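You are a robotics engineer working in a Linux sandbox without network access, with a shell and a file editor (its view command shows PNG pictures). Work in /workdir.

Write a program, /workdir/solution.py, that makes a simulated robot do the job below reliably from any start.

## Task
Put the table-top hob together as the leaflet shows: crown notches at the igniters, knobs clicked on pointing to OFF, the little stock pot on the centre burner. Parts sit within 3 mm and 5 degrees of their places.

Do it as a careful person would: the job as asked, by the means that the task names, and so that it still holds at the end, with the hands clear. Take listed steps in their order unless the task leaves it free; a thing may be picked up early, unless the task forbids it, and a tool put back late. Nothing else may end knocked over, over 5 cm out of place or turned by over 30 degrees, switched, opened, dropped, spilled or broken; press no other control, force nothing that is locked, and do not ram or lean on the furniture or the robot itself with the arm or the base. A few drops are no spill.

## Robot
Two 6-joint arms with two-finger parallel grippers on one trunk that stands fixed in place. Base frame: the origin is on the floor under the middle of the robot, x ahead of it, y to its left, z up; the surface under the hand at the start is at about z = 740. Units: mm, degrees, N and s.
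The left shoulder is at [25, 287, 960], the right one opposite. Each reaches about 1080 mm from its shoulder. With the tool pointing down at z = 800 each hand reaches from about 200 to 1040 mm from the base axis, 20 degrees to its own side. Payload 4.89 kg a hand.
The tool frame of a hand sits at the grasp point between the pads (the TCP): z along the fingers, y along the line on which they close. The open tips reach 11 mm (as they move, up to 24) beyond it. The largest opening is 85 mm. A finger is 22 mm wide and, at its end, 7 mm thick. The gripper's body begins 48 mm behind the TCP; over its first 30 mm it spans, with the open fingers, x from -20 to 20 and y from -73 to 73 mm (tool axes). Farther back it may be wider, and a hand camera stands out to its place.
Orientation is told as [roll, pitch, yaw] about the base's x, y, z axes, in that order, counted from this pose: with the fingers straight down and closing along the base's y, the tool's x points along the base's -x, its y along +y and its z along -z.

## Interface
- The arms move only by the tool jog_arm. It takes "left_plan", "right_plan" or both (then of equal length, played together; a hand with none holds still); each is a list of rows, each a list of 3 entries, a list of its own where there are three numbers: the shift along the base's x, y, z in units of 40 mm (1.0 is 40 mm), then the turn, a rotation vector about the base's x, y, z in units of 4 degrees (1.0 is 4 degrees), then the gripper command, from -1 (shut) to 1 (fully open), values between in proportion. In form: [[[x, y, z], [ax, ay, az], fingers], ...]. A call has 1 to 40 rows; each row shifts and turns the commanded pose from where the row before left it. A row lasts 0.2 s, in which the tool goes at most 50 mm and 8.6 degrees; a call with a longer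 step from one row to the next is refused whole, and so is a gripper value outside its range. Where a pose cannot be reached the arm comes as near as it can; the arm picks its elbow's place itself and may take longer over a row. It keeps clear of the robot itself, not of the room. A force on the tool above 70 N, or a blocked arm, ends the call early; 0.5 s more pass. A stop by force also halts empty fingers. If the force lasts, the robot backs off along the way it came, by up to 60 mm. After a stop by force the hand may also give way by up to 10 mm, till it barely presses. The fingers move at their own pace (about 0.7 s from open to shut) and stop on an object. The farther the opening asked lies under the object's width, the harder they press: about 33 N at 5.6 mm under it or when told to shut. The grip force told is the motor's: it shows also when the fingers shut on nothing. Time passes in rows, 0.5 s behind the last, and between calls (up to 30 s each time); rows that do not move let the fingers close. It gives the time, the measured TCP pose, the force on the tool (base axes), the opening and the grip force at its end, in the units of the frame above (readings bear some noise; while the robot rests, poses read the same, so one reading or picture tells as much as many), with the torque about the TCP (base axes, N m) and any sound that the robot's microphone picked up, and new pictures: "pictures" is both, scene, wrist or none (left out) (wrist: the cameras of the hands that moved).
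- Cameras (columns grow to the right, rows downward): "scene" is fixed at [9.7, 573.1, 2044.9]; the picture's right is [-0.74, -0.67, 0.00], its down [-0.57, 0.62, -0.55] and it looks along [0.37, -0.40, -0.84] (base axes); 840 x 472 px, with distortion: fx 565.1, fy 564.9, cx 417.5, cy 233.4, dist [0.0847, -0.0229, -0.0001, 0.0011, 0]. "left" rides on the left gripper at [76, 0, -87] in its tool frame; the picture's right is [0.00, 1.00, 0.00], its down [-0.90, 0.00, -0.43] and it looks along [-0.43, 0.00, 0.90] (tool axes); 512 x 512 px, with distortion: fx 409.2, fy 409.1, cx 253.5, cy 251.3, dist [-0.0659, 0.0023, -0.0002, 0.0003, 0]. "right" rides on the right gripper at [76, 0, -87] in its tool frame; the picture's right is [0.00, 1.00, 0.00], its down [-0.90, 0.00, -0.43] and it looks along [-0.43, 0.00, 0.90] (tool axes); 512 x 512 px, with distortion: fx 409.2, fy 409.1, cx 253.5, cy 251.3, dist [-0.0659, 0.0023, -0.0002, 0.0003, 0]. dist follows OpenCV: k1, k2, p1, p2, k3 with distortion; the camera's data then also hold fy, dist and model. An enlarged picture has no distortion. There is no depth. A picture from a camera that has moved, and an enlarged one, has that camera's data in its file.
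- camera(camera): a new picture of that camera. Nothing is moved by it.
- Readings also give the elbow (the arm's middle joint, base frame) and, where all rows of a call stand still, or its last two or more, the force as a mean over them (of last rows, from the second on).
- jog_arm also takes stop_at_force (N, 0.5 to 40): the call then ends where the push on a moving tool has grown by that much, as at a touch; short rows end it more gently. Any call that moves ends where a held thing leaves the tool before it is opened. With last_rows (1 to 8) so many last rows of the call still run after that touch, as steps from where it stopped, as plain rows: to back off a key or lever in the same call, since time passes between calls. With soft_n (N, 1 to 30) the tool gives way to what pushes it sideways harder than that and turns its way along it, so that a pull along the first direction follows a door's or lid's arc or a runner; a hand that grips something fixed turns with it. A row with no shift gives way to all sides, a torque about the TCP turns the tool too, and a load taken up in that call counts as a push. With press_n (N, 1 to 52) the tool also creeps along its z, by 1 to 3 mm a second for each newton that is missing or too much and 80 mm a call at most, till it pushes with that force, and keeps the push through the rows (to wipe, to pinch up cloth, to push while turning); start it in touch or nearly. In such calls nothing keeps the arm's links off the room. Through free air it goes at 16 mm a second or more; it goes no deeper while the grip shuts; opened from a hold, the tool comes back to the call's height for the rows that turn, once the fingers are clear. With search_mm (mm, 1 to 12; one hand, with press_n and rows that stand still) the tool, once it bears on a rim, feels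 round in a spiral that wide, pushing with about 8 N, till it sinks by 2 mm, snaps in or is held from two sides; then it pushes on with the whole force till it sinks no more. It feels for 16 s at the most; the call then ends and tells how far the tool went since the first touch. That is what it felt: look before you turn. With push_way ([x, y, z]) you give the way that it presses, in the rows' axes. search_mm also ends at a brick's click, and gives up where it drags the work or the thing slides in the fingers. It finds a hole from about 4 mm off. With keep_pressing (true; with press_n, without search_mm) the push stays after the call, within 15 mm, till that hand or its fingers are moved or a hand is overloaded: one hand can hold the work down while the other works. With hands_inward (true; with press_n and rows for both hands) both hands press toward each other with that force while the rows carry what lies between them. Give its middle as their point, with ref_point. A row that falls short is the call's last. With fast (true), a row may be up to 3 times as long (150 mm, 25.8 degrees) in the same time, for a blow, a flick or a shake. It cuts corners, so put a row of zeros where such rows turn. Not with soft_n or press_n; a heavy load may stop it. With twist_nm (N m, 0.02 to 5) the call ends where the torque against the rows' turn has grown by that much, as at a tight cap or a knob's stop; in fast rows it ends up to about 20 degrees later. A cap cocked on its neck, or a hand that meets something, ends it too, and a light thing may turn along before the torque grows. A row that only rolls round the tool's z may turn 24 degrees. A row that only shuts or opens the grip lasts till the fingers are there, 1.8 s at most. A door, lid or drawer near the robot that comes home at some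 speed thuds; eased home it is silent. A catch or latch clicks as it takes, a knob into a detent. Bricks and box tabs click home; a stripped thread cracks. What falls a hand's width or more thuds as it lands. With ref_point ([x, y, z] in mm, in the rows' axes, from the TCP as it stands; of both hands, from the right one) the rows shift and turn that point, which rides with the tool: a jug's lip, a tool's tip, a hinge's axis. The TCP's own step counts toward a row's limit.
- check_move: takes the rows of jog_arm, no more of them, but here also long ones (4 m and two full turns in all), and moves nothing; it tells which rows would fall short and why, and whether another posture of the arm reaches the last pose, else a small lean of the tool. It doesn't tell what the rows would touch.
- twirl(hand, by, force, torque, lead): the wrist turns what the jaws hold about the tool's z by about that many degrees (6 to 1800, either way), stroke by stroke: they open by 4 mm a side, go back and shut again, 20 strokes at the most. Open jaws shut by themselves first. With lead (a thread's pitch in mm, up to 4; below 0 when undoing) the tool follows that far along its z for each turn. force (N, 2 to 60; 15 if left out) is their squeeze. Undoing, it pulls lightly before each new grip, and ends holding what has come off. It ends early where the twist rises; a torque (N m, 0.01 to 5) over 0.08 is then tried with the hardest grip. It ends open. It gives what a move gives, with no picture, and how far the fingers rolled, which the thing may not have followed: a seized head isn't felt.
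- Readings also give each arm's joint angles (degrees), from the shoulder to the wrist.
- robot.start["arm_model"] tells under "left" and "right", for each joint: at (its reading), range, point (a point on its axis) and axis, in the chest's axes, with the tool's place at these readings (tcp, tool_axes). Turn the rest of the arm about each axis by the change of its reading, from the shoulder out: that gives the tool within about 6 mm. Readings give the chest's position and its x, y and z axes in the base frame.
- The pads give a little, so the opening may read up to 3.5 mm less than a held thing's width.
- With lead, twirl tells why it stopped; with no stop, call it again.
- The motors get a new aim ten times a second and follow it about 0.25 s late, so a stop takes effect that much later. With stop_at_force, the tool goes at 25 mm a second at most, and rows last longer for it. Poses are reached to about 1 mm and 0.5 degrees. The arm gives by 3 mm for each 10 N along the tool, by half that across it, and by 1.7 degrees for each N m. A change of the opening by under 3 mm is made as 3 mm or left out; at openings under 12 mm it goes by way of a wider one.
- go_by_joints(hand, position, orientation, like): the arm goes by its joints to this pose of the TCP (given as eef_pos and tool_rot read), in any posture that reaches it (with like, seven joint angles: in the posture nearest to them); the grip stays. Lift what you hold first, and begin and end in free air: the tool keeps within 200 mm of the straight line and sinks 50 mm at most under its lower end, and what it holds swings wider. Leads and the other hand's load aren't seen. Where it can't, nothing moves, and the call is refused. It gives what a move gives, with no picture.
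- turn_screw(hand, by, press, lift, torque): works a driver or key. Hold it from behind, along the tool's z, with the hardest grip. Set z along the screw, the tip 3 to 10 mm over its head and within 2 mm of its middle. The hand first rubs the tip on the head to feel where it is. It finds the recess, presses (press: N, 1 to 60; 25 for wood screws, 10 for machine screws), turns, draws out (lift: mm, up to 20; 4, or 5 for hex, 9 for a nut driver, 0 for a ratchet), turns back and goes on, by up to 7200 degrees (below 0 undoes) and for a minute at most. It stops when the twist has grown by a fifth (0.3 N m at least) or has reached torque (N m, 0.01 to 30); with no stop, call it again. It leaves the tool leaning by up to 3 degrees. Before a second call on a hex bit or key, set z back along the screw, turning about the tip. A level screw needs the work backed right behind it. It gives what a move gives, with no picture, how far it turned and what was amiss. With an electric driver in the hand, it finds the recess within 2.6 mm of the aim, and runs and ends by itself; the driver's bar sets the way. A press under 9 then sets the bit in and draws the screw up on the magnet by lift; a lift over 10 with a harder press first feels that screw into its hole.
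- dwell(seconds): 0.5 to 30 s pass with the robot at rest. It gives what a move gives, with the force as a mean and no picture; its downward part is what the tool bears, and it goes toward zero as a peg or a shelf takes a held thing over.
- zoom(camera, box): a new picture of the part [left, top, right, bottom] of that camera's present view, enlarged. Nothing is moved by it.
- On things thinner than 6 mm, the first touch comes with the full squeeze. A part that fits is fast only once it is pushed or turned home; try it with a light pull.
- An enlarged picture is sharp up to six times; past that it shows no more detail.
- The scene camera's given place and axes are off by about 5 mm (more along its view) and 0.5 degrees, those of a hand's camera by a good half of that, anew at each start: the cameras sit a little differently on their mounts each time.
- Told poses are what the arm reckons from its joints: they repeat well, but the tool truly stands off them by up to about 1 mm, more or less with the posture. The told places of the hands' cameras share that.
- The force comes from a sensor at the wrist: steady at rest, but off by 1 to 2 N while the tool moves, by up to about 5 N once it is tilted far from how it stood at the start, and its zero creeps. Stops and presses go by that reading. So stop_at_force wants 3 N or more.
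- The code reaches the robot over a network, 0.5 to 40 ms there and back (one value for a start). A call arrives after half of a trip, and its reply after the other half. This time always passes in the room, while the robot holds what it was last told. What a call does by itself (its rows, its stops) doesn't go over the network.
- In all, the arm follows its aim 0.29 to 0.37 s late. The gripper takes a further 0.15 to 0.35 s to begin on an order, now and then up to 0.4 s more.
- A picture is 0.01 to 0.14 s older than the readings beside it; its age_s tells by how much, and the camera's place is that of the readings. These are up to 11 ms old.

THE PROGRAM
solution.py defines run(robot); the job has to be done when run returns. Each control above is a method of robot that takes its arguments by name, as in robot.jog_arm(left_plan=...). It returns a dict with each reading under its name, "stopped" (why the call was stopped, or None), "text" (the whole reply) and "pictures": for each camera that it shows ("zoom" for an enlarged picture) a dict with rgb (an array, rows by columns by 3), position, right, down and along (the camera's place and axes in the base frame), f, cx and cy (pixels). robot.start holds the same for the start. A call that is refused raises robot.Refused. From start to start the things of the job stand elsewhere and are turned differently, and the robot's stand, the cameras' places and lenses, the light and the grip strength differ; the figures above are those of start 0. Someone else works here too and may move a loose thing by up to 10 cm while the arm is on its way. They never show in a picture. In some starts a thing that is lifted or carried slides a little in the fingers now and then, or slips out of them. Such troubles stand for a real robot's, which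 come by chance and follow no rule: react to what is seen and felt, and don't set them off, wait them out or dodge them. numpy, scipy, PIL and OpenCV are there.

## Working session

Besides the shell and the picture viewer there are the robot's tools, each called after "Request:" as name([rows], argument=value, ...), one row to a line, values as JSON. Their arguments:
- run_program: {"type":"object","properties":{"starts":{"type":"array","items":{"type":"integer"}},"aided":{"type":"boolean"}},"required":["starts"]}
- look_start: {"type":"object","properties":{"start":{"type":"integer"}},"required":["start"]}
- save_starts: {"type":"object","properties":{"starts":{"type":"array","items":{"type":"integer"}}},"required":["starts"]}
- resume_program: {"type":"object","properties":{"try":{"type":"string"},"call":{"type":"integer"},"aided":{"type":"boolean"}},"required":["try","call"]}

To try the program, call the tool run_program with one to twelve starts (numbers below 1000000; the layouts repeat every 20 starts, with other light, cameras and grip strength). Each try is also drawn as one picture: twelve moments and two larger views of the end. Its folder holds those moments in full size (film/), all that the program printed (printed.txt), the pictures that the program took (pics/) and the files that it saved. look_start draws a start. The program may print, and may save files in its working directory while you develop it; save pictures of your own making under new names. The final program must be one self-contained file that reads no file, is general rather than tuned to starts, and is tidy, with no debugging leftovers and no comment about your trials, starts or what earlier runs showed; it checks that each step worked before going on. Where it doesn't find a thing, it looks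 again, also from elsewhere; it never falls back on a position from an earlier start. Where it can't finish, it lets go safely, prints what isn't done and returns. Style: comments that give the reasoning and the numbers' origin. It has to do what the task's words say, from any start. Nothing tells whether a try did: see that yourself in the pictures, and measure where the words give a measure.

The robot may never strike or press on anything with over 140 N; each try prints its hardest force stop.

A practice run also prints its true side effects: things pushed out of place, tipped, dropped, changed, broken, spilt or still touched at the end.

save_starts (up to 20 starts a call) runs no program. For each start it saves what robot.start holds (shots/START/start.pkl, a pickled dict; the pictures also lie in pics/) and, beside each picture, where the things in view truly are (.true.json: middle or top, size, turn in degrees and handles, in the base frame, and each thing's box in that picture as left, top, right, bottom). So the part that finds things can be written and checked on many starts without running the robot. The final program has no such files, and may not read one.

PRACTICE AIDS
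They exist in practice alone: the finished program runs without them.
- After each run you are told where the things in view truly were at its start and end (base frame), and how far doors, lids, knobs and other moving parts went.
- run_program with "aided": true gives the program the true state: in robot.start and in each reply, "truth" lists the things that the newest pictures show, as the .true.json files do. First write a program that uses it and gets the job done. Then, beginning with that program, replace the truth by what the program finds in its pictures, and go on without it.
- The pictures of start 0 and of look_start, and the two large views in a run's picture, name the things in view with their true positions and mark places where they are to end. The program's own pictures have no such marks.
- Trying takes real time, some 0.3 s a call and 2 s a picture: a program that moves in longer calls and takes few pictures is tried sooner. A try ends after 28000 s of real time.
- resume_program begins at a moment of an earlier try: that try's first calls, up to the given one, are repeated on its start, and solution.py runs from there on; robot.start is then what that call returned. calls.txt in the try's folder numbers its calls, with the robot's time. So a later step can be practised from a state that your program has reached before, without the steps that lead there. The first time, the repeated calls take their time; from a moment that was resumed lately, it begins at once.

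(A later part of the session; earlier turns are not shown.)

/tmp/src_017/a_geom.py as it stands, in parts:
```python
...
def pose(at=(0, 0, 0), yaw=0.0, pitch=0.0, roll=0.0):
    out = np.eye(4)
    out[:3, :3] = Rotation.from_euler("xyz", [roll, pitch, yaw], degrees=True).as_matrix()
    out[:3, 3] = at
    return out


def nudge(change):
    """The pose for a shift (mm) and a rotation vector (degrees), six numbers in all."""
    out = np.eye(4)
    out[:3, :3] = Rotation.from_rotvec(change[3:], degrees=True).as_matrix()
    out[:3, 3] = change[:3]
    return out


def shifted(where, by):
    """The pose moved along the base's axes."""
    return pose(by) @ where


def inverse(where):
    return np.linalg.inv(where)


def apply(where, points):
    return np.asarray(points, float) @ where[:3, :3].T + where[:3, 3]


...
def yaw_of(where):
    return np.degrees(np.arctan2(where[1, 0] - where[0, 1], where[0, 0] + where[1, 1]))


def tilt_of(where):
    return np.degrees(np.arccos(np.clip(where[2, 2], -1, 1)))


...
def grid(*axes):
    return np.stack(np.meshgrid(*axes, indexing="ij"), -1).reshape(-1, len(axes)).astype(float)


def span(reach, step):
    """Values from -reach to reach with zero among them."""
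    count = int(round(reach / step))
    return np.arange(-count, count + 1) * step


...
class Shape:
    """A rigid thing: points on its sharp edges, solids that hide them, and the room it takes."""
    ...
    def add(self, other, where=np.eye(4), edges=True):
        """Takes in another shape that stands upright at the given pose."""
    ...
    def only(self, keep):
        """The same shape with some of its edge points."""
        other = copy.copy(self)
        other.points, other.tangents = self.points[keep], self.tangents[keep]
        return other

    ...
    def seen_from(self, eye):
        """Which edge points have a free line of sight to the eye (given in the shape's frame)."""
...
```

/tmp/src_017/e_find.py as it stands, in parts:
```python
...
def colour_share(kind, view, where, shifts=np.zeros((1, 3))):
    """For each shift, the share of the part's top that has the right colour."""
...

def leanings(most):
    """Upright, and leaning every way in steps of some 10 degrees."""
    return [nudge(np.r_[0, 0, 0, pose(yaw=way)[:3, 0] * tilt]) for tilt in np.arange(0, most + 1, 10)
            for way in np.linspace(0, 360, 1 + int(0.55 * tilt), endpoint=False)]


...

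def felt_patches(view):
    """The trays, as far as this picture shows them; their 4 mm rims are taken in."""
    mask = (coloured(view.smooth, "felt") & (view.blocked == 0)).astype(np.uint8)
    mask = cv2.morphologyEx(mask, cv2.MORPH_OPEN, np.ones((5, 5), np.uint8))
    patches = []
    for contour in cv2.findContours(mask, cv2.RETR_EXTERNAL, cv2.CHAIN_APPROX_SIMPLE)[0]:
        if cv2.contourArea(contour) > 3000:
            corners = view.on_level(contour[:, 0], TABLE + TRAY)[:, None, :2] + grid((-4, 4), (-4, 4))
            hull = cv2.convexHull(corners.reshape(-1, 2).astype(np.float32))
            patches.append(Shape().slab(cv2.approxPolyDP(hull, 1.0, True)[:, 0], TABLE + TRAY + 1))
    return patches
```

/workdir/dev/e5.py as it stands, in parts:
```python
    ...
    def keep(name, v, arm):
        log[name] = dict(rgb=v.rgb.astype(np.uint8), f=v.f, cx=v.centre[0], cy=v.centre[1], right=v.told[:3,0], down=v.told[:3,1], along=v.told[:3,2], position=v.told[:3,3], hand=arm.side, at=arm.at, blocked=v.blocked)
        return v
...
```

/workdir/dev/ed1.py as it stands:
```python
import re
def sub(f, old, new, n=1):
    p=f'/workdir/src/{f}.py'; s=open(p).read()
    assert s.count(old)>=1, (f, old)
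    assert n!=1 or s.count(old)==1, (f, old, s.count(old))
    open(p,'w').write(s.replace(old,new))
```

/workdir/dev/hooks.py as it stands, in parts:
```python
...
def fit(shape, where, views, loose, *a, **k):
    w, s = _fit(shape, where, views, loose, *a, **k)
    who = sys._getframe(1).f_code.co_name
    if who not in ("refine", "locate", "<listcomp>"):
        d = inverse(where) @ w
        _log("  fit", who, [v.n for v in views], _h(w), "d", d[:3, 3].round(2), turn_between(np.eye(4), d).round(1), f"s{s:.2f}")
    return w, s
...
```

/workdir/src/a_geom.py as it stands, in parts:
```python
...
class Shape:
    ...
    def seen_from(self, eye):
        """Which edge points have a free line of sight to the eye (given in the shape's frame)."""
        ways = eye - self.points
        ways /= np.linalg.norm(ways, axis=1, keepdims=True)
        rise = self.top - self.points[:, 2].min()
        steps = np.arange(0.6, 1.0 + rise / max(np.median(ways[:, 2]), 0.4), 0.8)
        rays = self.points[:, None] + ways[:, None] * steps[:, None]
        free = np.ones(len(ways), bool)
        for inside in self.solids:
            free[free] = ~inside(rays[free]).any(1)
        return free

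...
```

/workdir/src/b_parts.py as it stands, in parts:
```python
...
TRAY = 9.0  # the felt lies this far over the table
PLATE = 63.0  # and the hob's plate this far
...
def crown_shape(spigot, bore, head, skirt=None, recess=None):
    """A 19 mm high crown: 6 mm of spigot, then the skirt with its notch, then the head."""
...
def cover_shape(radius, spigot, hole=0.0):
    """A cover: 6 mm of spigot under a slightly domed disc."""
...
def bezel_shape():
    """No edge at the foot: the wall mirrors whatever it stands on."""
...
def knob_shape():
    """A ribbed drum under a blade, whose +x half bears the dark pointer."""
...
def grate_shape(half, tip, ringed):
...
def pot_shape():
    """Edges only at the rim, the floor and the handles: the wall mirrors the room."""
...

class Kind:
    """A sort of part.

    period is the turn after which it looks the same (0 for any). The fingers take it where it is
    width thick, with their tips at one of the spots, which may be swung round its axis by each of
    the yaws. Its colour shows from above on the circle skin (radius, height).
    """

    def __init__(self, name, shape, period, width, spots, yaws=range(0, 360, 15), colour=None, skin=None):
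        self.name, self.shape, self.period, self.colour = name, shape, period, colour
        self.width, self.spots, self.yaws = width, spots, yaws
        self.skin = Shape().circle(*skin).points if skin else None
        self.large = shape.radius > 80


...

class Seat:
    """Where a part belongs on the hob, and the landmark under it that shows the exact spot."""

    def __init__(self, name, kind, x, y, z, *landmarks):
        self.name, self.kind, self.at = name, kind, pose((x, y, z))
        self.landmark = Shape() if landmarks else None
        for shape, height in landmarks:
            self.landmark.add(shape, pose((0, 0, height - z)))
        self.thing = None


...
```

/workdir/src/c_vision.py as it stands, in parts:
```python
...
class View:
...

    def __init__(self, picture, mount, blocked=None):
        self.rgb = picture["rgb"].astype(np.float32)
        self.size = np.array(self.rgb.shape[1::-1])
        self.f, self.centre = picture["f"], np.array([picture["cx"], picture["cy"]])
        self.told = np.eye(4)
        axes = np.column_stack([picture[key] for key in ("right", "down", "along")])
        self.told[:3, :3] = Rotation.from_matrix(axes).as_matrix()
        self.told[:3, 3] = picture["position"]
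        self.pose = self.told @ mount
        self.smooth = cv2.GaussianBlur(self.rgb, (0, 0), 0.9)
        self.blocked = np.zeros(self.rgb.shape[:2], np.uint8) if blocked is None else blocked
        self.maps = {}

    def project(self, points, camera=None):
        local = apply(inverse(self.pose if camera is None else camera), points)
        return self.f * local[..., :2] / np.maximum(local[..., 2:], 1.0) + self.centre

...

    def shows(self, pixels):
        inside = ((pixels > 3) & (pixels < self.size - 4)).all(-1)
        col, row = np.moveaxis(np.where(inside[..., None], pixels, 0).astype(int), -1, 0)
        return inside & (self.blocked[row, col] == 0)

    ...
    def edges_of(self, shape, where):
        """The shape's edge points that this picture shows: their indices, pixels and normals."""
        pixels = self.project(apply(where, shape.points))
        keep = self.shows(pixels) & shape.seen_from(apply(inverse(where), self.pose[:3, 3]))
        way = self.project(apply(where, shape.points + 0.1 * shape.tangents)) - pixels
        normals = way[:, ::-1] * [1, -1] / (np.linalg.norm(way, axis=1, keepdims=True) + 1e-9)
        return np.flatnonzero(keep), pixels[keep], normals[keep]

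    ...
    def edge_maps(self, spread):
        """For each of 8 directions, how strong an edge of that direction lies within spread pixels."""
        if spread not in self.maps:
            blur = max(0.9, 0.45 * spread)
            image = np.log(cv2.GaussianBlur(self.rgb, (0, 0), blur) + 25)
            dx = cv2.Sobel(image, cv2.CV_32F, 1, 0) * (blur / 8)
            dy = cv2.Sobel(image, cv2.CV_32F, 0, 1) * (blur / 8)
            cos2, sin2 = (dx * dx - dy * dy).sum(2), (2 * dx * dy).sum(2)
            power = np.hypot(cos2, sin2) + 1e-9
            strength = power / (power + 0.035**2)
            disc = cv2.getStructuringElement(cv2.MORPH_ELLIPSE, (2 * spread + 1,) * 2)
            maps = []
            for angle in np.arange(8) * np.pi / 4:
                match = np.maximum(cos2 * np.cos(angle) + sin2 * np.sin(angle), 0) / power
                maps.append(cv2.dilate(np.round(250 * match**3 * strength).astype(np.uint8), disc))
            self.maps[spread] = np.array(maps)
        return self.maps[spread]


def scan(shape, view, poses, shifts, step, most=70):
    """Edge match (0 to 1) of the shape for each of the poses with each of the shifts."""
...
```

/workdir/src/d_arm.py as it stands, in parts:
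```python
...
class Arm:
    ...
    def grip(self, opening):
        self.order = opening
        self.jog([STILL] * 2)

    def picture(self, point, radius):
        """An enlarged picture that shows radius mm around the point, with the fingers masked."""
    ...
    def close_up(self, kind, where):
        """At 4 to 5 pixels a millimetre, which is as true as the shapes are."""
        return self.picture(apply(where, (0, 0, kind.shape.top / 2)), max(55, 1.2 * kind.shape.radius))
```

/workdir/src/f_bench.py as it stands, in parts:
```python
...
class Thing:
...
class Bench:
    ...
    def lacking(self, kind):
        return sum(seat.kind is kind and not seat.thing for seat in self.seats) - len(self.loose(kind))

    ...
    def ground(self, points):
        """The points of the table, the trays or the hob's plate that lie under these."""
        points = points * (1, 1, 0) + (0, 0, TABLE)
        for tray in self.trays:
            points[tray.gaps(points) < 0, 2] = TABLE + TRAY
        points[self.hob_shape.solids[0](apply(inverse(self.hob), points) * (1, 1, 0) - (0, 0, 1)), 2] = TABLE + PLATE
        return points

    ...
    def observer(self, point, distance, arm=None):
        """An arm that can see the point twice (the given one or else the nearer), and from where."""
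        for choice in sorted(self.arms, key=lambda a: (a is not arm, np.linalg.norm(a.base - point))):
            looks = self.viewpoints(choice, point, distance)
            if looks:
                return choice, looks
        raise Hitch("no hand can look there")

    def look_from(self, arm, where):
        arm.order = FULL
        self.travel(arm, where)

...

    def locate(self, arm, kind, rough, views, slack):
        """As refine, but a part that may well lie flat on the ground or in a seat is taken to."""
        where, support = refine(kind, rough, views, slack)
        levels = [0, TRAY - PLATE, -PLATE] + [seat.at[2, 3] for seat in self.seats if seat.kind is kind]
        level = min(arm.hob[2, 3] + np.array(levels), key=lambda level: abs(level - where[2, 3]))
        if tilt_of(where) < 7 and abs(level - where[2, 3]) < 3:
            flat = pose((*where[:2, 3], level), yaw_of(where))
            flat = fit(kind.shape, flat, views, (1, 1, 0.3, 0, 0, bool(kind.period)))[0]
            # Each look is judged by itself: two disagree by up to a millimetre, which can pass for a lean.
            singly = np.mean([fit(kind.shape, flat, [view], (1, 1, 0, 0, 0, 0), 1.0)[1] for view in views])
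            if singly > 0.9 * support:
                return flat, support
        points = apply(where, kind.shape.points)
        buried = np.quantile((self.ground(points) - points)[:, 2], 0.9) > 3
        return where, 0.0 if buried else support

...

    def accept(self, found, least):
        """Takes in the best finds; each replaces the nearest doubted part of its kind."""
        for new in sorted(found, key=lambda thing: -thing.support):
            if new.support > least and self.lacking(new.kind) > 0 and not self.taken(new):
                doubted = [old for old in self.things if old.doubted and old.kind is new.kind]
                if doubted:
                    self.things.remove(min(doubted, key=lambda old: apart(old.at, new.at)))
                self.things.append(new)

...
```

View /tmp/a.png

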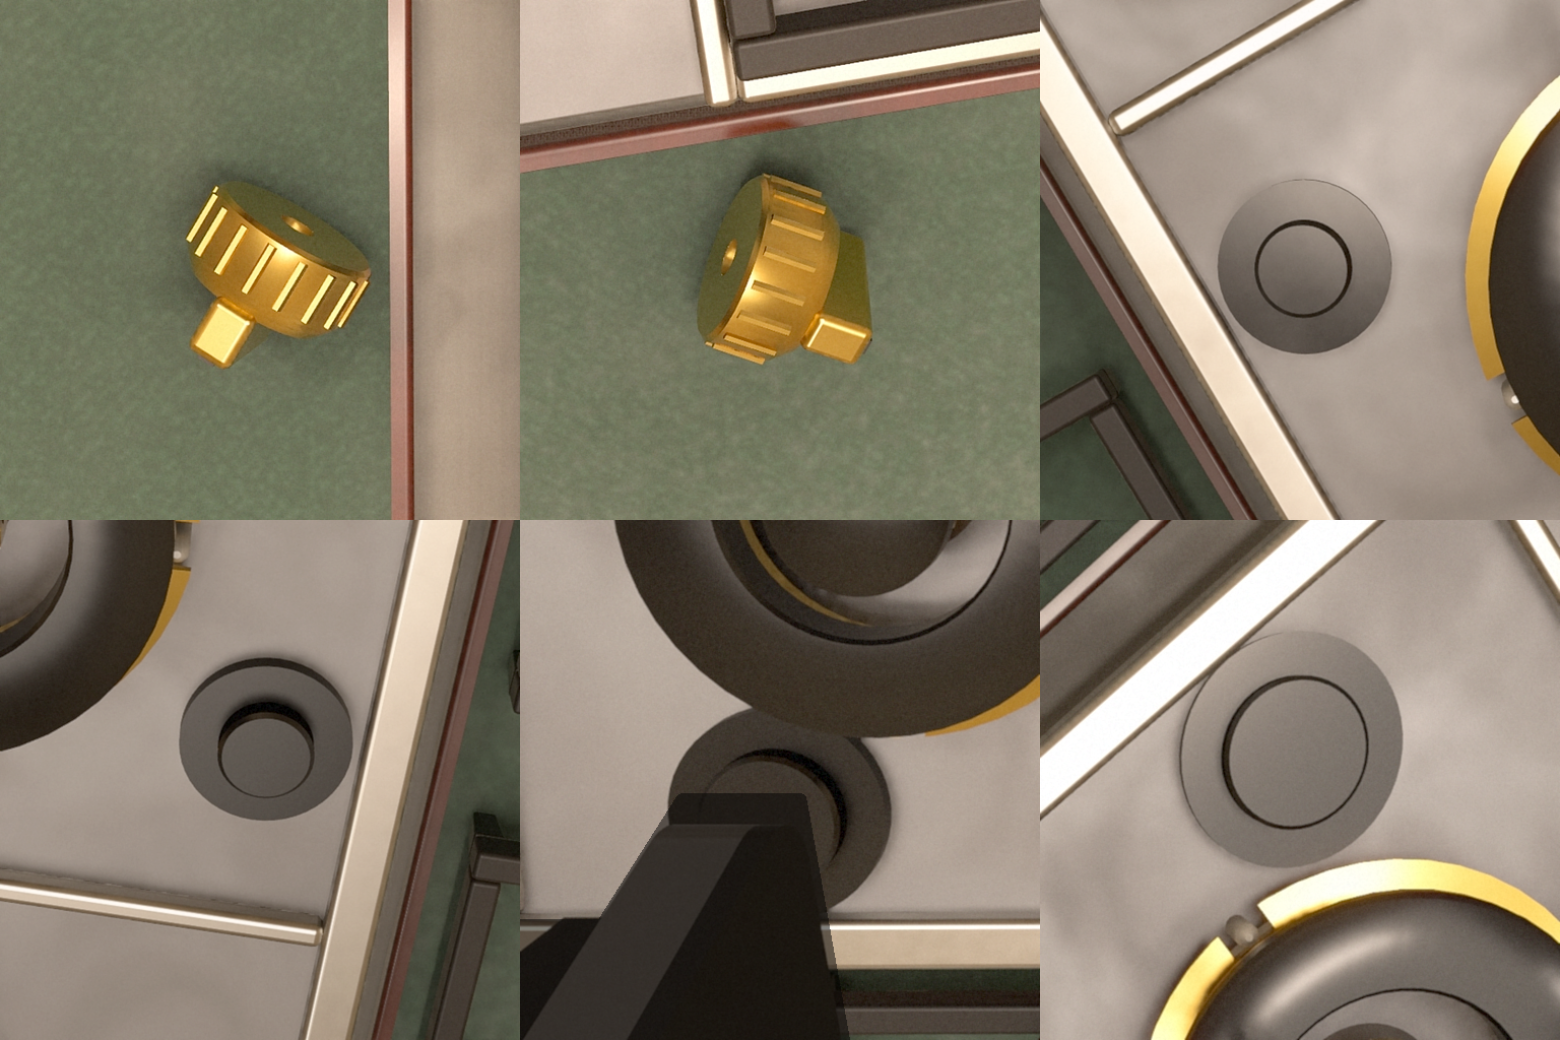

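```bash
cd /workdir; mkdir -p bak; rm -rf bak/src022; cp -r src bak/src022; python3 - <<'E'
exec(open('/workdir/dev/ed1.py').read())
# ---- shapes
sub('a_geom','''        ways = eye - self.points
        ways /= np.linalg.norm(ways, axis=1, keepdims=True)
        rise = self.top - self.points[:, 2].min()
''','''        ways = eye - self.points
        ways /= np.linalg.norm(ways, axis=1, keepdims=True)
        rise = self.top - min(self.points[:, 2].min(), 0)
''')
sub('c_vision','''        keep = self.shows(pixels) & shape.seen_from(apply(inverse(where), self.pose[:3, 3]))
''','''        keep = self.shows(pixels)
        if keep.any():
            keep[keep] = shape.only(keep).seen_from(apply(inverse(where), self.pose[:3, 3]))
''')
sub('c_vision','''    def shows(self, pixels):
        inside = ((pixels > 3) & (pixels < self.size - 4)).all(-1)
''','''    def discount(self, shape, where):
        """Marks the edges of a known thing as hidden, so that they can't pass for another's."""
        _, pixels, normals = self.edges_of(shape, where)
        scale = self.scale(where[:3, 3])
        along = normals[:, ::-1] * [1, -1] * 5 * scale  # its points are up to 10 mm apart
        strokes = np.round(np.stack([pixels - along, pixels + along], 1)).astype(np.int32)
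        cv2.polylines(self.blocked, list(strokes), False, 1, int(np.clip(2 * scale, 3, 9)))

    def frames(self, pixels):
        return ((pixels > 3) & (pixels < self.size - 4)).all(-1)

    def shows(self, pixels):
        inside = self.frames(pixels)
''')
sub('c_vision','''            strength = power / (power + 0.035**2)
''','''            strength = power / (power + 0.035**2) * (self.blocked == 0)
''')
sub('c_vision','''    def __init__(self, picture, mount, blocked=None):''','''    def __init__(self, picture, mount):''')
sub('c_vision','''np.uint8) if blocked is None else blocked''','''np.uint8)''')

s=open('/workdir/src/b_parts.py').read()
a=s.index('class Kind:'); b=s.index('class Seat:')
s=s[:a]+'''# Where fingers take a part: it is width thick between them, with their tips at one of the spots,
# which may be swung round its axis by each of the yaws. A second best hold has a cost.
Hold = collections.namedtuple("Hold", "width spots yaws cost", defaults=(range(0, 360, 15), 0))


class Kind:
    """A sort of part.

    period is the turn after which it looks the same (0 for any). Its colour shows from above on the
    circle skin (radius, height), and the circles in sole show only when it has fallen over. Then it
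    is taken with the hold on_side or on_head.
    """

    def __init__(self, name, shape, period, holds, colour=None, skin=None, sole=(), on_side=None, on_head=None):
        self.name, self.shape, self.period, self.colour = name, shape, period, colour
        self.holds, self.on_side, self.on_head = holds, on_side, on_head
        self.skin = Shape().circle(*skin).points if skin else None
        self.large = shape.radius > 80
        self.fallen = Shape().add(shape)
        for circle in sole:
            self.fallen.circle(*circle)

    def outline(self, where):
        return self.fallen if toppled(where) else self.shape


def toppled(where):
    return tilt_of(where) > 50


def across(width, z, **more):
    return Hold(width, [(0, 0, z)], **more)


def by_wall(width, radius, z, **more):
    return Hold(width, [(0, radius, z), (0, -radius, z)], **more)


def crown(name, spigot, bore, head, skirt, recess, hold):
    """Upside down it is taken by the spigot, since the skirt is in the way of the head."""
    on_head = across(2 * spigot, 5) if recess else by_wall(spigot - bore, (spigot + bore) / 2, 5)
    return Kind(name, crown_shape(spigot, bore, head, skirt, recess), 360, [hold], "brass",
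                ((head + (recess or bore) + 1) / 2, 19), [(spigot, 0), (spigot, 6)], on_head=on_head)


def cover(name, radius, spigot, *holds, hole=0.0):
    on_head = holds[0]._replace(spots=[(x, y, 11) for x, y, _ in holds[0].spots])
    return Kind(name, cover_shape(radius, spigot, hole), 0, holds, "black", (radius - (9 if hole else 5), 11),
                [(spigot, 0), (spigot, 5.8)], on_head=on_head)


# The tips stay 2 mm over a crown's skirt. On the inner crown and the two middle covers they stay
# high, so that the fingers clear what is already there.
BIG_CROWN = crown("big crown", 39, 34, 49, 56, None, by_wall(16, 41, 11.5))
MEDIUM_CROWN = crown("medium crown", 18, 14.5, 26.9, 32.5, 21, across(53.6, 11.5))
SMALL_CROWN = crown("small crown", 13, 9.5, 21.9, 29, 16, across(43.6, 11.5))
INNER_CROWN = Kind("inner crown", crown_shape(8, 4.5, 16.5, recess=11), 0, [across(33.2, 10.5)], "brass",
                   (14, 19), [(8, 0), (8, 6)], across(33.2, 6), across(33.2, 17))
RING_COVER = cover("ring cover", 51, 33, by_wall(22, 40, 5.8), hole=30)
INNER_COVER = cover("inner cover", 19, 10, across(38, 6))
MEDIUM_COVER = cover("medium cover", 29, 20, across(57.6, 2), across(57.6, 6, cost=8))
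SMALL_COVER = cover("small cover", 24, 15, across(48, 2), across(48, 6, cost=8))
# A grate is taken by the two ends of a raised finger: its weight then can't turn it in the grip.
CENTRE_GRATE = Kind("centre grate", grate_shape(89, 37.4, True), 180,
                    [by_wall(60.8, 67.8, 30.5, yaws=(90, 270)), by_wall(51.1, 63, 30.5, yaws=(0, 180), cost=12)])
SIDE_GRATE = Kind("side grate", grate_shape(70, 34.3, False), 180,
                  [by_wall(63.7, 66.2, 30.5, yaws=(90, 270)), by_wall(35.2, 51.9, 30.5, yaws=(0, 180), cost=12)])
BEZEL = Kind("bezel", bezel_shape(), 0, [across(45.4, 1.2), across(45.4, 3, cost=8)], "steel", (17, 8),
             [(22.5, 0), (13.3, 0)], on_head=across(45.4, 7))
KNOB = Kind("knob", knob_shape(), 360, [across(10, 19.5, yaws=(0, 180)), across(34, 19.5, yaws=(90, 270), cost=8)],
            "brass", (12, 20), [(17, 0), (3.2, 0)], on_side=across(37.5, 2))
POT = Kind("pot", pot_shape(), 180,
           [by_wall(6.5, 71.5, 93, yaws=[side + swing for side in (90, 270) for swing in range(-40, 41, 20)])])


'''+s[b:]
open('/workdir/src/b_parts.py','w').write(s)

s=open('/workdir/src/e_find.py').read()
a=s.index('def leanings('); b=s.index('def felt_patches')
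s=s[:a]+'''def leanings(least, most, step):
    """Leaning every way by these angles, evenly spread."""
    return [nudge(np.r_[0, 0, 0, pose(yaw=way)[:3, 0] * tilt]) for tilt in np.arange(least, most + 1, step)
            for way in np.linspace(0, 360, 1 + int(320 * np.sin(np.radians(tilt)) / step), endpoint=False)]


def candidates(kind, view, places, step, count, lost):
    """The best few of these places for a part, roughly posed; lost is where it was before it fell."""
    places = places[view.frames(view.project(places))]
    if not len(places):
        return []
    middle = places.mean(0)
    turn = {KNOB: 30}.get(kind, 4 if kind.large else 360)
    poses = [pose(middle, yaw) for yaw in np.arange(0, 180, turn)]
    shares = colour_share(kind, view, poses[0], places - middle)
    if lost and kind.large:  # it may lean on the hob, but it turns little as it falls
        poses += [pose(middle) @ lean @ pose(yaw=yaw_of(lost.at) + yaw)
                  for lean in leanings(10, 30, 10) for yaw in span(20, 5)]
    if lost and kind.colour == "black":  # a cover's flat underside mirrors the lamps
        shares = np.maximum(shares, 0.8)
    places, shares = places[shares > 0.4], shares[shares > 0.4]
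    scores = scan(kind.shape, view, poses, places - middle, step) * shares
    best, found = scores.max(0), []
    while len(found) < count and best.max(initial=0) > 0.25:
        index = best.argmax()
        found.append(shifted(poses[scores[:, index].argmax()], places[index] - middle))
        best[np.hypot(*(places - places[index])[:, :2].T) < 0.6 * kind.shape.radius] = 0
    return found


def at_depth(kind, rough, views):
    """Slides a guess along the first picture's line of sight till the second picture agrees."""
    ray = apply(rough, (0, 0, kind.shape.top / 2)) - views[0].pose[:3, 3]
    shifts = np.outer(span(40, 2), ray / np.linalg.norm(ray))[:, None] + grid(span(4, 2), span(4, 2), [0])
    shifts = shifts.reshape(-1, 3)
    return shifted(rough, shifts[sum(scan(kind.shape, view, [rough], shifts, 3) for view in views).argmax()])


def refine(kind, rough, views, slack, leans):
    """The pose of a part whose middle is within slack mm of rough's, and that has one of the leans to it."""
    middle = pose((0, 0, kind.shape.top / 2))
    shape = kind.outline(rough @ leans[0])
    step = np.clip(slack / 3, 1.0 / views[0].scale(rough[:3, 3]), 2.5)
    shifts = grid(span(slack, step), span(slack, step), span(slack, 1.5 * step))
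    yaws = span(5, 1.25) if kind.large else np.arange(0, 180, 15) if kind is KNOB else [0]
    poses = [rough @ middle @ lean @ pose(yaw=yaw) @ inverse(middle) for lean in leans for yaw in yaws]
    scores = sum(scan(shape, view, poses, shifts, step) for view in views)
    best = scores.max(1)
    tries = []
    for index in {best[:len(yaws)].argmax(), *np.argsort(-best)[:1 + min(len(leans) // 10, 5)]}:
        where = shifted(poses[index], shifts[scores[index].argmax()])
        give = 2 if kind.large else 4
        loose = (step, step, step, give, give, give if kind.period else 0)
        tries.append(fit(shape, where, views, loose, max(step, 1.5)))
    # Most parts lie flat, so a lean has to show in the edges.
    where, support = max(tries, key=lambda tried: tried[1] - 0.002 * min(tilt_of(tried[0]), 30))
    if toppled(where):
        return where, support
    if kind.shape.key:
        poses = [where @ pose(yaw=yaw) for yaw in np.arange(0, 360, 100 / kind.shape.radius / 2)]
        scores = sum(scan(kind.shape.key, view, poses, np.zeros((1, 3)), 0.8) for view in views)
        where, support = fit(kind.shape, poses[scores.argmax()], views, (1, 1, 1, 2, 2, 3), 1.0)
    return where, support * min(1.0, 1.4 * np.mean([colour_share(kind, view, where) for view in views]))


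def evidence(kind, views, where, support):
    """How many more edge points are found than chance would give, to weigh poses that show unlike edges."""
    return (support - 0.25) * sum(len(view.edges_of(kind.outline(where), where)[0]) for view in views)


'''+s[b:]
open('/workdir/src/e_find.py','w').write(s)

s=open('/workdir/src/f_bench.py').read()
a=s.index('    def locate(self'); b=s.index('    def accept(self')
s=s[:a]+'''    def locate(self, arm, kind, rough, views, slack, lost=False):
        """A part's pose near the rough one, and its support. One that was lost may lie any way up."""
        if kind.large:
            where, support = refine(kind, rough, views, 3 * slack, leanings(0, 8 * lost, 4))
        else:
            rough = pose(rough[:3, 3], yaw_of(rough))
            where, support = refine(kind, rough, views, slack, leanings(0, 40 if lost else 30, 10))
        if lost and (kind.on_side or kind.on_head):
            leans = leanings(75, 135, 15) * bool(kind.on_side) + leanings(150, 180, 10) * bool(kind.on_head)
            where, support = max((where, support), refine(kind, rough, views, 2 * slack, leans),
                                 key=lambda option: evidence(kind, views, *option))
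        levels = [0, TRAY - PLATE, -PLATE] + [seat.at[2, 3] for seat in self.seats if seat.kind is kind]
        level = min(arm.hob[2, 3] + np.array(levels), key=lambda level: abs(level - where[2, 3]))
        if tilt_of(where) < 10 and abs(level - where[2, 3]) < 3:
            flat = pose((*where[:2, 3], level), yaw_of(where))
            flat = fit(kind.shape, flat, views, (1, 1, 0.3, 0, 0, bool(kind.period)))[0]
            # Two looks disagree by up to a millimetre, which can pass for a lean: so each is judged
            # by itself. And a part that does lean has its middle off the ground.
            singly = np.mean([fit(kind.shape, flat, [view], (1, 1, 0, 0, 0, 0), 1.0)[1] for view in views])
            if singly > 0.9 * support or where[2, 3] < level:
                return flat, support
        points = apply(where, kind.fallen.points)
        buried = np.quantile((self.ground(points) - points)[:, 2], 0.9) > 3
        return where, 0.0 if buried else support

    def discounted(self, view):
        view.discount(self.hob_shape, self.hob)
        for thing in self.things:
            if not thing.doubted:
                view.discount(thing.kind.shape, thing.at)
        return view

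    def survey(self, kinds, centre, radius, distance, spare):
        """What may be parts of these kinds round the centre, each measured in two close-ups.

        Of each kind it follows up spare guesses more than are lacking.
        """
        arm, looks = self.observer(centre, distance)
        self.look_from(arm, looks[0])
        wide = arm.picture(centre, 1.3 * radius)
        self.trays += felt_patches(wide)
        self.discounted(wide)
        guesses = []
        for kind in kinds:
            lost = next((thing for thing in self.things if thing.doubted and thing.kind is kind), None)
            step = 5 if kind.large else 2.5
            places = self.places(centre, radius, step)
            for thing in self.things:
                if not thing.doubted and (thing.kind is kind or not (lost or thing.kind.large)):
                    keep_off = 12 if kind.large else thing.kind.shape.radius
                    places = places[np.hypot(*(places - thing.at[:3, 3])[:, :2].T) > keep_off]
            if lost:  # it may lie on top of something
                places = np.vstack([places + (0, 0, rise) for rise in (0, 15, 30, 45)])
            count = self.lacking(kind) + spare + 2 * bool(lost)
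            guesses += [(kind, where, bool(lost)) for where in candidates(kind, wide, places, step, count, lost)]
        if not guesses:
            return []
        firsts = [arm.close_up(kind, where) for kind, where, _ in guesses]
        self.look_from(arm, looks[1])
        found = []
        for (kind, where, lost), first in zip(guesses, firsts):
            views = [self.discounted(view) for view in (first, arm.close_up(kind, where))]
            for rough in [where, at_depth(kind, where, views)] if lost else [where]:
                where, support = self.locate(arm, kind, rough, views, 5, lost)
                found.append(Thing(kind, where, support, arm.hob))
                found[-1].evidence = evidence(kind, views, where, support)
        return found

'''+s[b:]
open('/workdir/src/f_bench.py','w').write(s)
E
sed -n '/def accept/,$p' src/f_bench.py
```

```text
    def accept(self, found, least):
        """Takes in the best finds; each replaces the nearest doubted part of its kind."""
        for new in sorted(found, key=lambda thing: -thing.support):
            if new.support > least and self.lacking(new.kind) > 0 and not self.taken(new):
                doubted = [old for old in self.things if old.doubted and old.kind is new.kind]
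                if doubted:
                    self.things.remove(min(doubted, key=lambda old: apart(old.at, new.at)))
                self.things.append(new)

    def taken(self, new):
        """Whether a known part already stands where this one seems to be."""
        return any(apart(new.at, old.at) < 0.8 * (new.kind.shape.radius + old.kind.shape.radius) / 2
                   and abs(old.at[2, 3] - new.at[2, 3]) < (12 if old.kind is new.kind else 4)
                   for old in self.things if not old.doubted and old.kind.large == new.kind.large)

    def search(self, kinds):
        """Round the places where parts were last known, then patch by patch, till these kinds are all found."""
        patches = [(apply(self.hob, (x, y, TRAY - PLATE * (x > 120 or abs(y) > 250))), 220, (0,))
                   for x, y in PATCHES]
        found = []
        for distance, spare in ((420, 0), (340, 2)):
            near = [(thing.middle(), 1.5 * STRAY, (0, 15, 30, 45)) for thing in self.things if thing.doubted]
            for centre, radius, rises in near + patches:
                if not any(self.lacking(kind) > 0 for kind in kinds):
                    return
                with contextlib.suppress(Hitch):
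                    found += self.survey(centre, radius, distance, rises, spare)
                self.accept(found, SURE)
            self.accept(found, LIKELY)

    def measure(self, arm, thing):
        """The pose of a part that was just put down, from two looks."""
        kind = thing.kind
        arm, looks = self.observer(thing.middle(), 380 if kind.large else 260, arm)
        views = []
        for where in looks:
            self.look_from(arm, where)
            views.append(arm.close_up(kind, thing.at))
        thing.at, thing.support = self.locate(arm, kind, thing.at, views, 4)
        thing.hob = arm.hob
```

```bash
cd /workdir && ls -la . src dev bak runs && wc -l src/*.py bak/src022/*.py
```

```text
.:
total 140
drwxr-xr-x  9 agent agent  4096 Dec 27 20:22 .
drwxr-xr-x 22 root  root   4096 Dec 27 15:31 ..
-rw-r--r--  1 agent agent 21808 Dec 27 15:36 all_truth.txt
drwxr-xr-x  3 agent agent  4096 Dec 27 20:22 bak
drwxr-xr-x  2 agent agent  4096 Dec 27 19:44 dev
drwxr-xr-x  2 agent agent  4096 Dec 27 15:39 pics
drwxr-xr-x 62 agent agent  4096 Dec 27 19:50 runs
drwxr-xr-x 22 agent agent  4096 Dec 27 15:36 shots
-rw-r--r--  1 agent agent 80786 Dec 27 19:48 solution.py
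drwxr-xr-x  2 agent agent  4096 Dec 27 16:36 src
drwxr-xr-x  3 agent agent  4096 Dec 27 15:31 start0

bak:
total 12
drwxr-xr-x 3 agent agent 4096 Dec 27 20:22 .
drwxr-xr-x 9 agent agent 4096 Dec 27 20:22 ..
drwxr-xr-x 2 agent agent 4096 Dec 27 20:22 src022

dev:
total 200
drwxr-xr-x 2 agent agent 4096 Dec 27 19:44 .
drwxr-xr-x 9 agent agent 4096 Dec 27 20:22 ..
-rwxr-xr-x 1 agent agent  230 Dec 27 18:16 before.sh
-rw-r--r-- 1 agent agent  857 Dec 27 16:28 d1.py
-rw-r--r-- 1 agent agent 1330 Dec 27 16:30 d2.py
-rw-r--r-- 1 agent agent 1074 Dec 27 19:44 drops.py
-rw-r--r-- 1 agent agent 4517 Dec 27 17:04 dv.py
-rw-r--r-- 1 agent agent 1505 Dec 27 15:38 e1.py
-rw-r--r-- 1 agent agent 1288 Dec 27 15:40 e2.py
-rw-r--r-- 1 agent agent 1567 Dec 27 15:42 e3.py
-rw-r--r-- 1 agent agent 1899 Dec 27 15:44 e4.py
-rw-r--r-- 1 agent agent 3342 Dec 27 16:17 e5.py
-rw-r--r-- 1 agent agent  222 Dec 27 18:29 ed1.py
-rw-r--r-- 1 agent agent 2934 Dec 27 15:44 exlib.py
-rw-r--r-- 1 agent agent 5860 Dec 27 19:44 hooks.py
-rw-r--r-- 1 agent agent  621 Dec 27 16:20 k1.py
-rw-r--r-- 1 agent agent 1441 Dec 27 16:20 k2.py
-rw-r--r-- 1 agent agent  870 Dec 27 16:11 lay.py
-rw-r--r-- 1 agent agent 1030 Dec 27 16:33 lf.py
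-rwxr-xr-x 1 agent agent  100 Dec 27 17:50 lg.sh
-rw-r--r-- 1 agent agent 1170 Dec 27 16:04 m1.py
-rw-r--r-- 1 agent agent 3260 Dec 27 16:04 m2.py
-rw-r--r-- 1 agent agent 2638 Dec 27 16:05 m3.py
-rw-r--r-- 1 agent agent 2266 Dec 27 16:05 m4.py
-rw-r--r-- 1 agent agent 1292 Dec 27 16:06 m5.py
-rw-r--r-- 1 agent agent 4285 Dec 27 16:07 m6.py
-rw-r--r-- 1 agent agent  130 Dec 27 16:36 mk.sh
-rw-r--r-- 1 agent agent  162 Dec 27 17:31 mkr.sh
-rw-r--r-- 1 agent agent  679 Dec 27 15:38 mont.py
-rw-r--r-- 1 agent agent  224 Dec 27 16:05 mount0_left.npy
-rw-r--r-- 1 agent agent  224 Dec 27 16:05 mount0_right.npy
-rw-r--r-- 1 agent agent  646 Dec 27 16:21 p1.py
-rw-r--r-- 1 agent agent 1642 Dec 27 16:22 p2.py
-rw-r--r-- 1 agent agent 1465 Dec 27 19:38 reloc.py
-rw-r--r-- 1 agent agent 1295 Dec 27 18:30 resume.py
-rw-r--r-- 1 agent agent 6110 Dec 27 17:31 s014_570.pkl
-rw-r--r-- 1 agent agent  741 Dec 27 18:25 slides.py
-rw-r--r-- 1 agent agent  949 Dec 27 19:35 st.py
-rwxr-xr-x 1 agent agent  299 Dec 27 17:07 sum.sh
-rw-r--r-- 1 agent agent  518 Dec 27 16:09 t1.py
-rw-r--r-- 1 agent agent  328 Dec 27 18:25 v1.py
-rw-r--r-- 1 agent agent  374 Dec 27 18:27 v2.py
-rw-r--r-- 1 agent agent  559 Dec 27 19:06 v3.py
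-rw-r--r-- 1 agent agent  301 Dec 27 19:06 v4.py
-rw-r--r-- 1 agent agent  772 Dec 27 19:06 v5.py
-rw-r--r-- 1 agent agent  560 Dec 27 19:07 v6.py

runs:
total 248
drwxr-xr-x 62 agent agent 4096 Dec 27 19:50 .
drwxr-xr-x  9 agent agent 4096 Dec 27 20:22 ..
drwxr-xr-x  4 agent agent 4096 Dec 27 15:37 002_start0
drwxr-xr-x  4 agent agent 4096 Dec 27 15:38 003_start0
drwxr-xr-x  4 agent agent 4096 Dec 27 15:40 004_start0
drwxr-xr-x  4 agent agent 4096 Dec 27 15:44 005_start0
drwxr-xr-x  4 agent agent 4096 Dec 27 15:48 006_start0
drwxr-xr-x  4 agent agent 4096 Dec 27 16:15 007_start0
drwxr-xr-x  4 agent agent 4096 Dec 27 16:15 007_start12
drwxr-xr-x  4 agent agent 4096 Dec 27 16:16 008_start0
drwxr-xr-x  4 agent agent 4096 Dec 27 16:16 008_start12
drwxr-xr-x  4 agent agent 4096 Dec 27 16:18 009_start21
drwxr-xr-x  4 agent agent 4096 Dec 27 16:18 009_start23
drwxr-xr-x  4 agent agent 4096 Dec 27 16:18 009_start26
drwxr-xr-x  4 agent agent 4096 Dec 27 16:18 009_start28
drwxr-xr-x  4 agent agent 4096 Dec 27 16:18 009_start30
drwxr-xr-x  4 agent agent 4096 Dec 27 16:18 009_start33
drwxr-xr-x  4 agent agent 4096 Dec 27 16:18 009_start38
drwxr-xr-x  4 agent agent 4096 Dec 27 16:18 009_start39
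drwxr-xr-x  5 agent agent 4096 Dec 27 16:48 010_start0
drwxr-xr-x  3 agent agent 4096 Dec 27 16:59 011_start0
drwxr-xr-x  3 agent agent 4096 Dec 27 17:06 012_start0
drwxr-xr-x  5 agent agent 4096 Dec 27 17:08 013_start1
drwxr-xr-x  5 agent agent 4096 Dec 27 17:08 013_start11
drwxr-xr-x  5 agent agent 4096 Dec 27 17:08 013_start14
drwxr-xr-x  5 agent agent 4096 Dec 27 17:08 013_start3
drwxr-xr-x  5 agent agent 4096 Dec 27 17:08 013_start6
drwxr-xr-x  5 agent agent 4096 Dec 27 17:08 013_start8
drwxr-xr-x  5 agent agent 4096 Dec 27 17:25 014_start1
drwxr-xr-x  5 agent agent 4096 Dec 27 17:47 015_start1
drwxr-xr-x  6 agent agent 4096 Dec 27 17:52 016_start1
drwxr-xr-x  6 agent agent 4096 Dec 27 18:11 017_start11
drwxr-xr-x  6 agent agent 4096 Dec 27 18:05 017_start14
drwxr-xr-x  6 agent agent 4096 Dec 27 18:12 017_start2
drwxr-xr-x  6 agent agent 4096 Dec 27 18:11 017_start3
drwxr-xr-x  6 agent agent 4096 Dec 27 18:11 017_start6
drwxr-xr-x  6 agent agent 4096 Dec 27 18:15 017_start8
drwxr-xr-x  6 agent agent 4096 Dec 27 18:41 018_start8
drwxr-xr-x  6 agent agent 4096 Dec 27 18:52 019_start8
drwxr-xr-x  6 agent agent 4096 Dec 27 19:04 020_start8
drwxr-xr-x  6 agent agent 4096 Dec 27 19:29 021_start10
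drwxr-xr-x  6 agent agent 4096 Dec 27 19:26 021_start12
drwxr-xr-x  6 agent agent 4096 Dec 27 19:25 021_start13
drwxr-xr-x  6 agent agent 4096 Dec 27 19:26 021_start15
drwxr-xr-x  6 agent agent 4096 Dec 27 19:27 021_start16
drwxr-xr-x  6 agent agent 4096 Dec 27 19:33 021_start17
drwxr-xr-x  6 agent agent 4096 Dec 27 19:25 021_start18
drwxr-xr-x  6 agent agent 4096 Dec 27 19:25 021_start19
drwxr-xr-x  6 agent agent 4096 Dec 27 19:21 021_start4
drwxr-xr-x  6 agent agent 4096 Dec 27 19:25 021_start5
drwxr-xr-x  6 agent agent 4096 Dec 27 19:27 021_start7
drwxr-xr-x  6 agent agent 4096 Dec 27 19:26 021_start9
drwxr-xr-x  6 agent agent 4096 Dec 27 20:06 022_start40
drwxr-xr-x  6 agent agent 4096 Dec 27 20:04 022_start41
drwxr-xr-x  6 agent agent 4096 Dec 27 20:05 022_start42
drwxr-xr-x  6 agent agent 4096 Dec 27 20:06 022_start43
drwxr-xr-x  6 agent agent 4096 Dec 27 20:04 022_start44
drwxr-xr-x  6 agent agent 4096 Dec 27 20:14 022_start46
drwxr-xr-x  6 agent agent 4096 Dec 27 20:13 022_start48
drwxr-xr-x  6 agent agent 4096 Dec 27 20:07 022_start51
drwxr-xr-x  6 agent agent 4096 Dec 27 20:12 022_start53
drwxr-xr-x  6 agent agent 4096 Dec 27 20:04 022_start54

src:
total 100
drwxr-xr-x 2 agent agent  4096 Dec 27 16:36 .
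drwxr-xr-x 9 agent agent  4096 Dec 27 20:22 ..
-rw-r--r-- 1 agent agent  7653 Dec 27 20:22 a_geom.py
-rw-r--r-- 1 agent agent 13183 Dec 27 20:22 b_parts.py
-rw-r--r-- 1 agent agent  9300 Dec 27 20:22 c_vision.py
-rw-r--r-- 1 agent agent  8884 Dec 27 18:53 d_arm.py
-rw-r--r-- 1 agent agent  5879 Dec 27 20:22 e_find.py
-rw-r--r-- 1 agent agent 18267 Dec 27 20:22 f_bench.py
-rw-r--r-- 1 agent agent 14425 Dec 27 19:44 g_work.py
   195 src/a_geom.py
   287 src/b_parts.py
   172 src/c_vision.py
   178 src/d_arm.py
   110 src/e_find.py
   336 src/f_bench.py
   324 src/g_work.py
   195 bak/src022/a_geom.py
   255 bak/src022/b_parts.py
   159 bak/src022/c_vision.py
   178 bak/src022/d_arm.py
   101 bak/src022/e_find.py
   319 bak/src022/f_bench.py
   324 bak/src022/g_work.py
  3133 total
```

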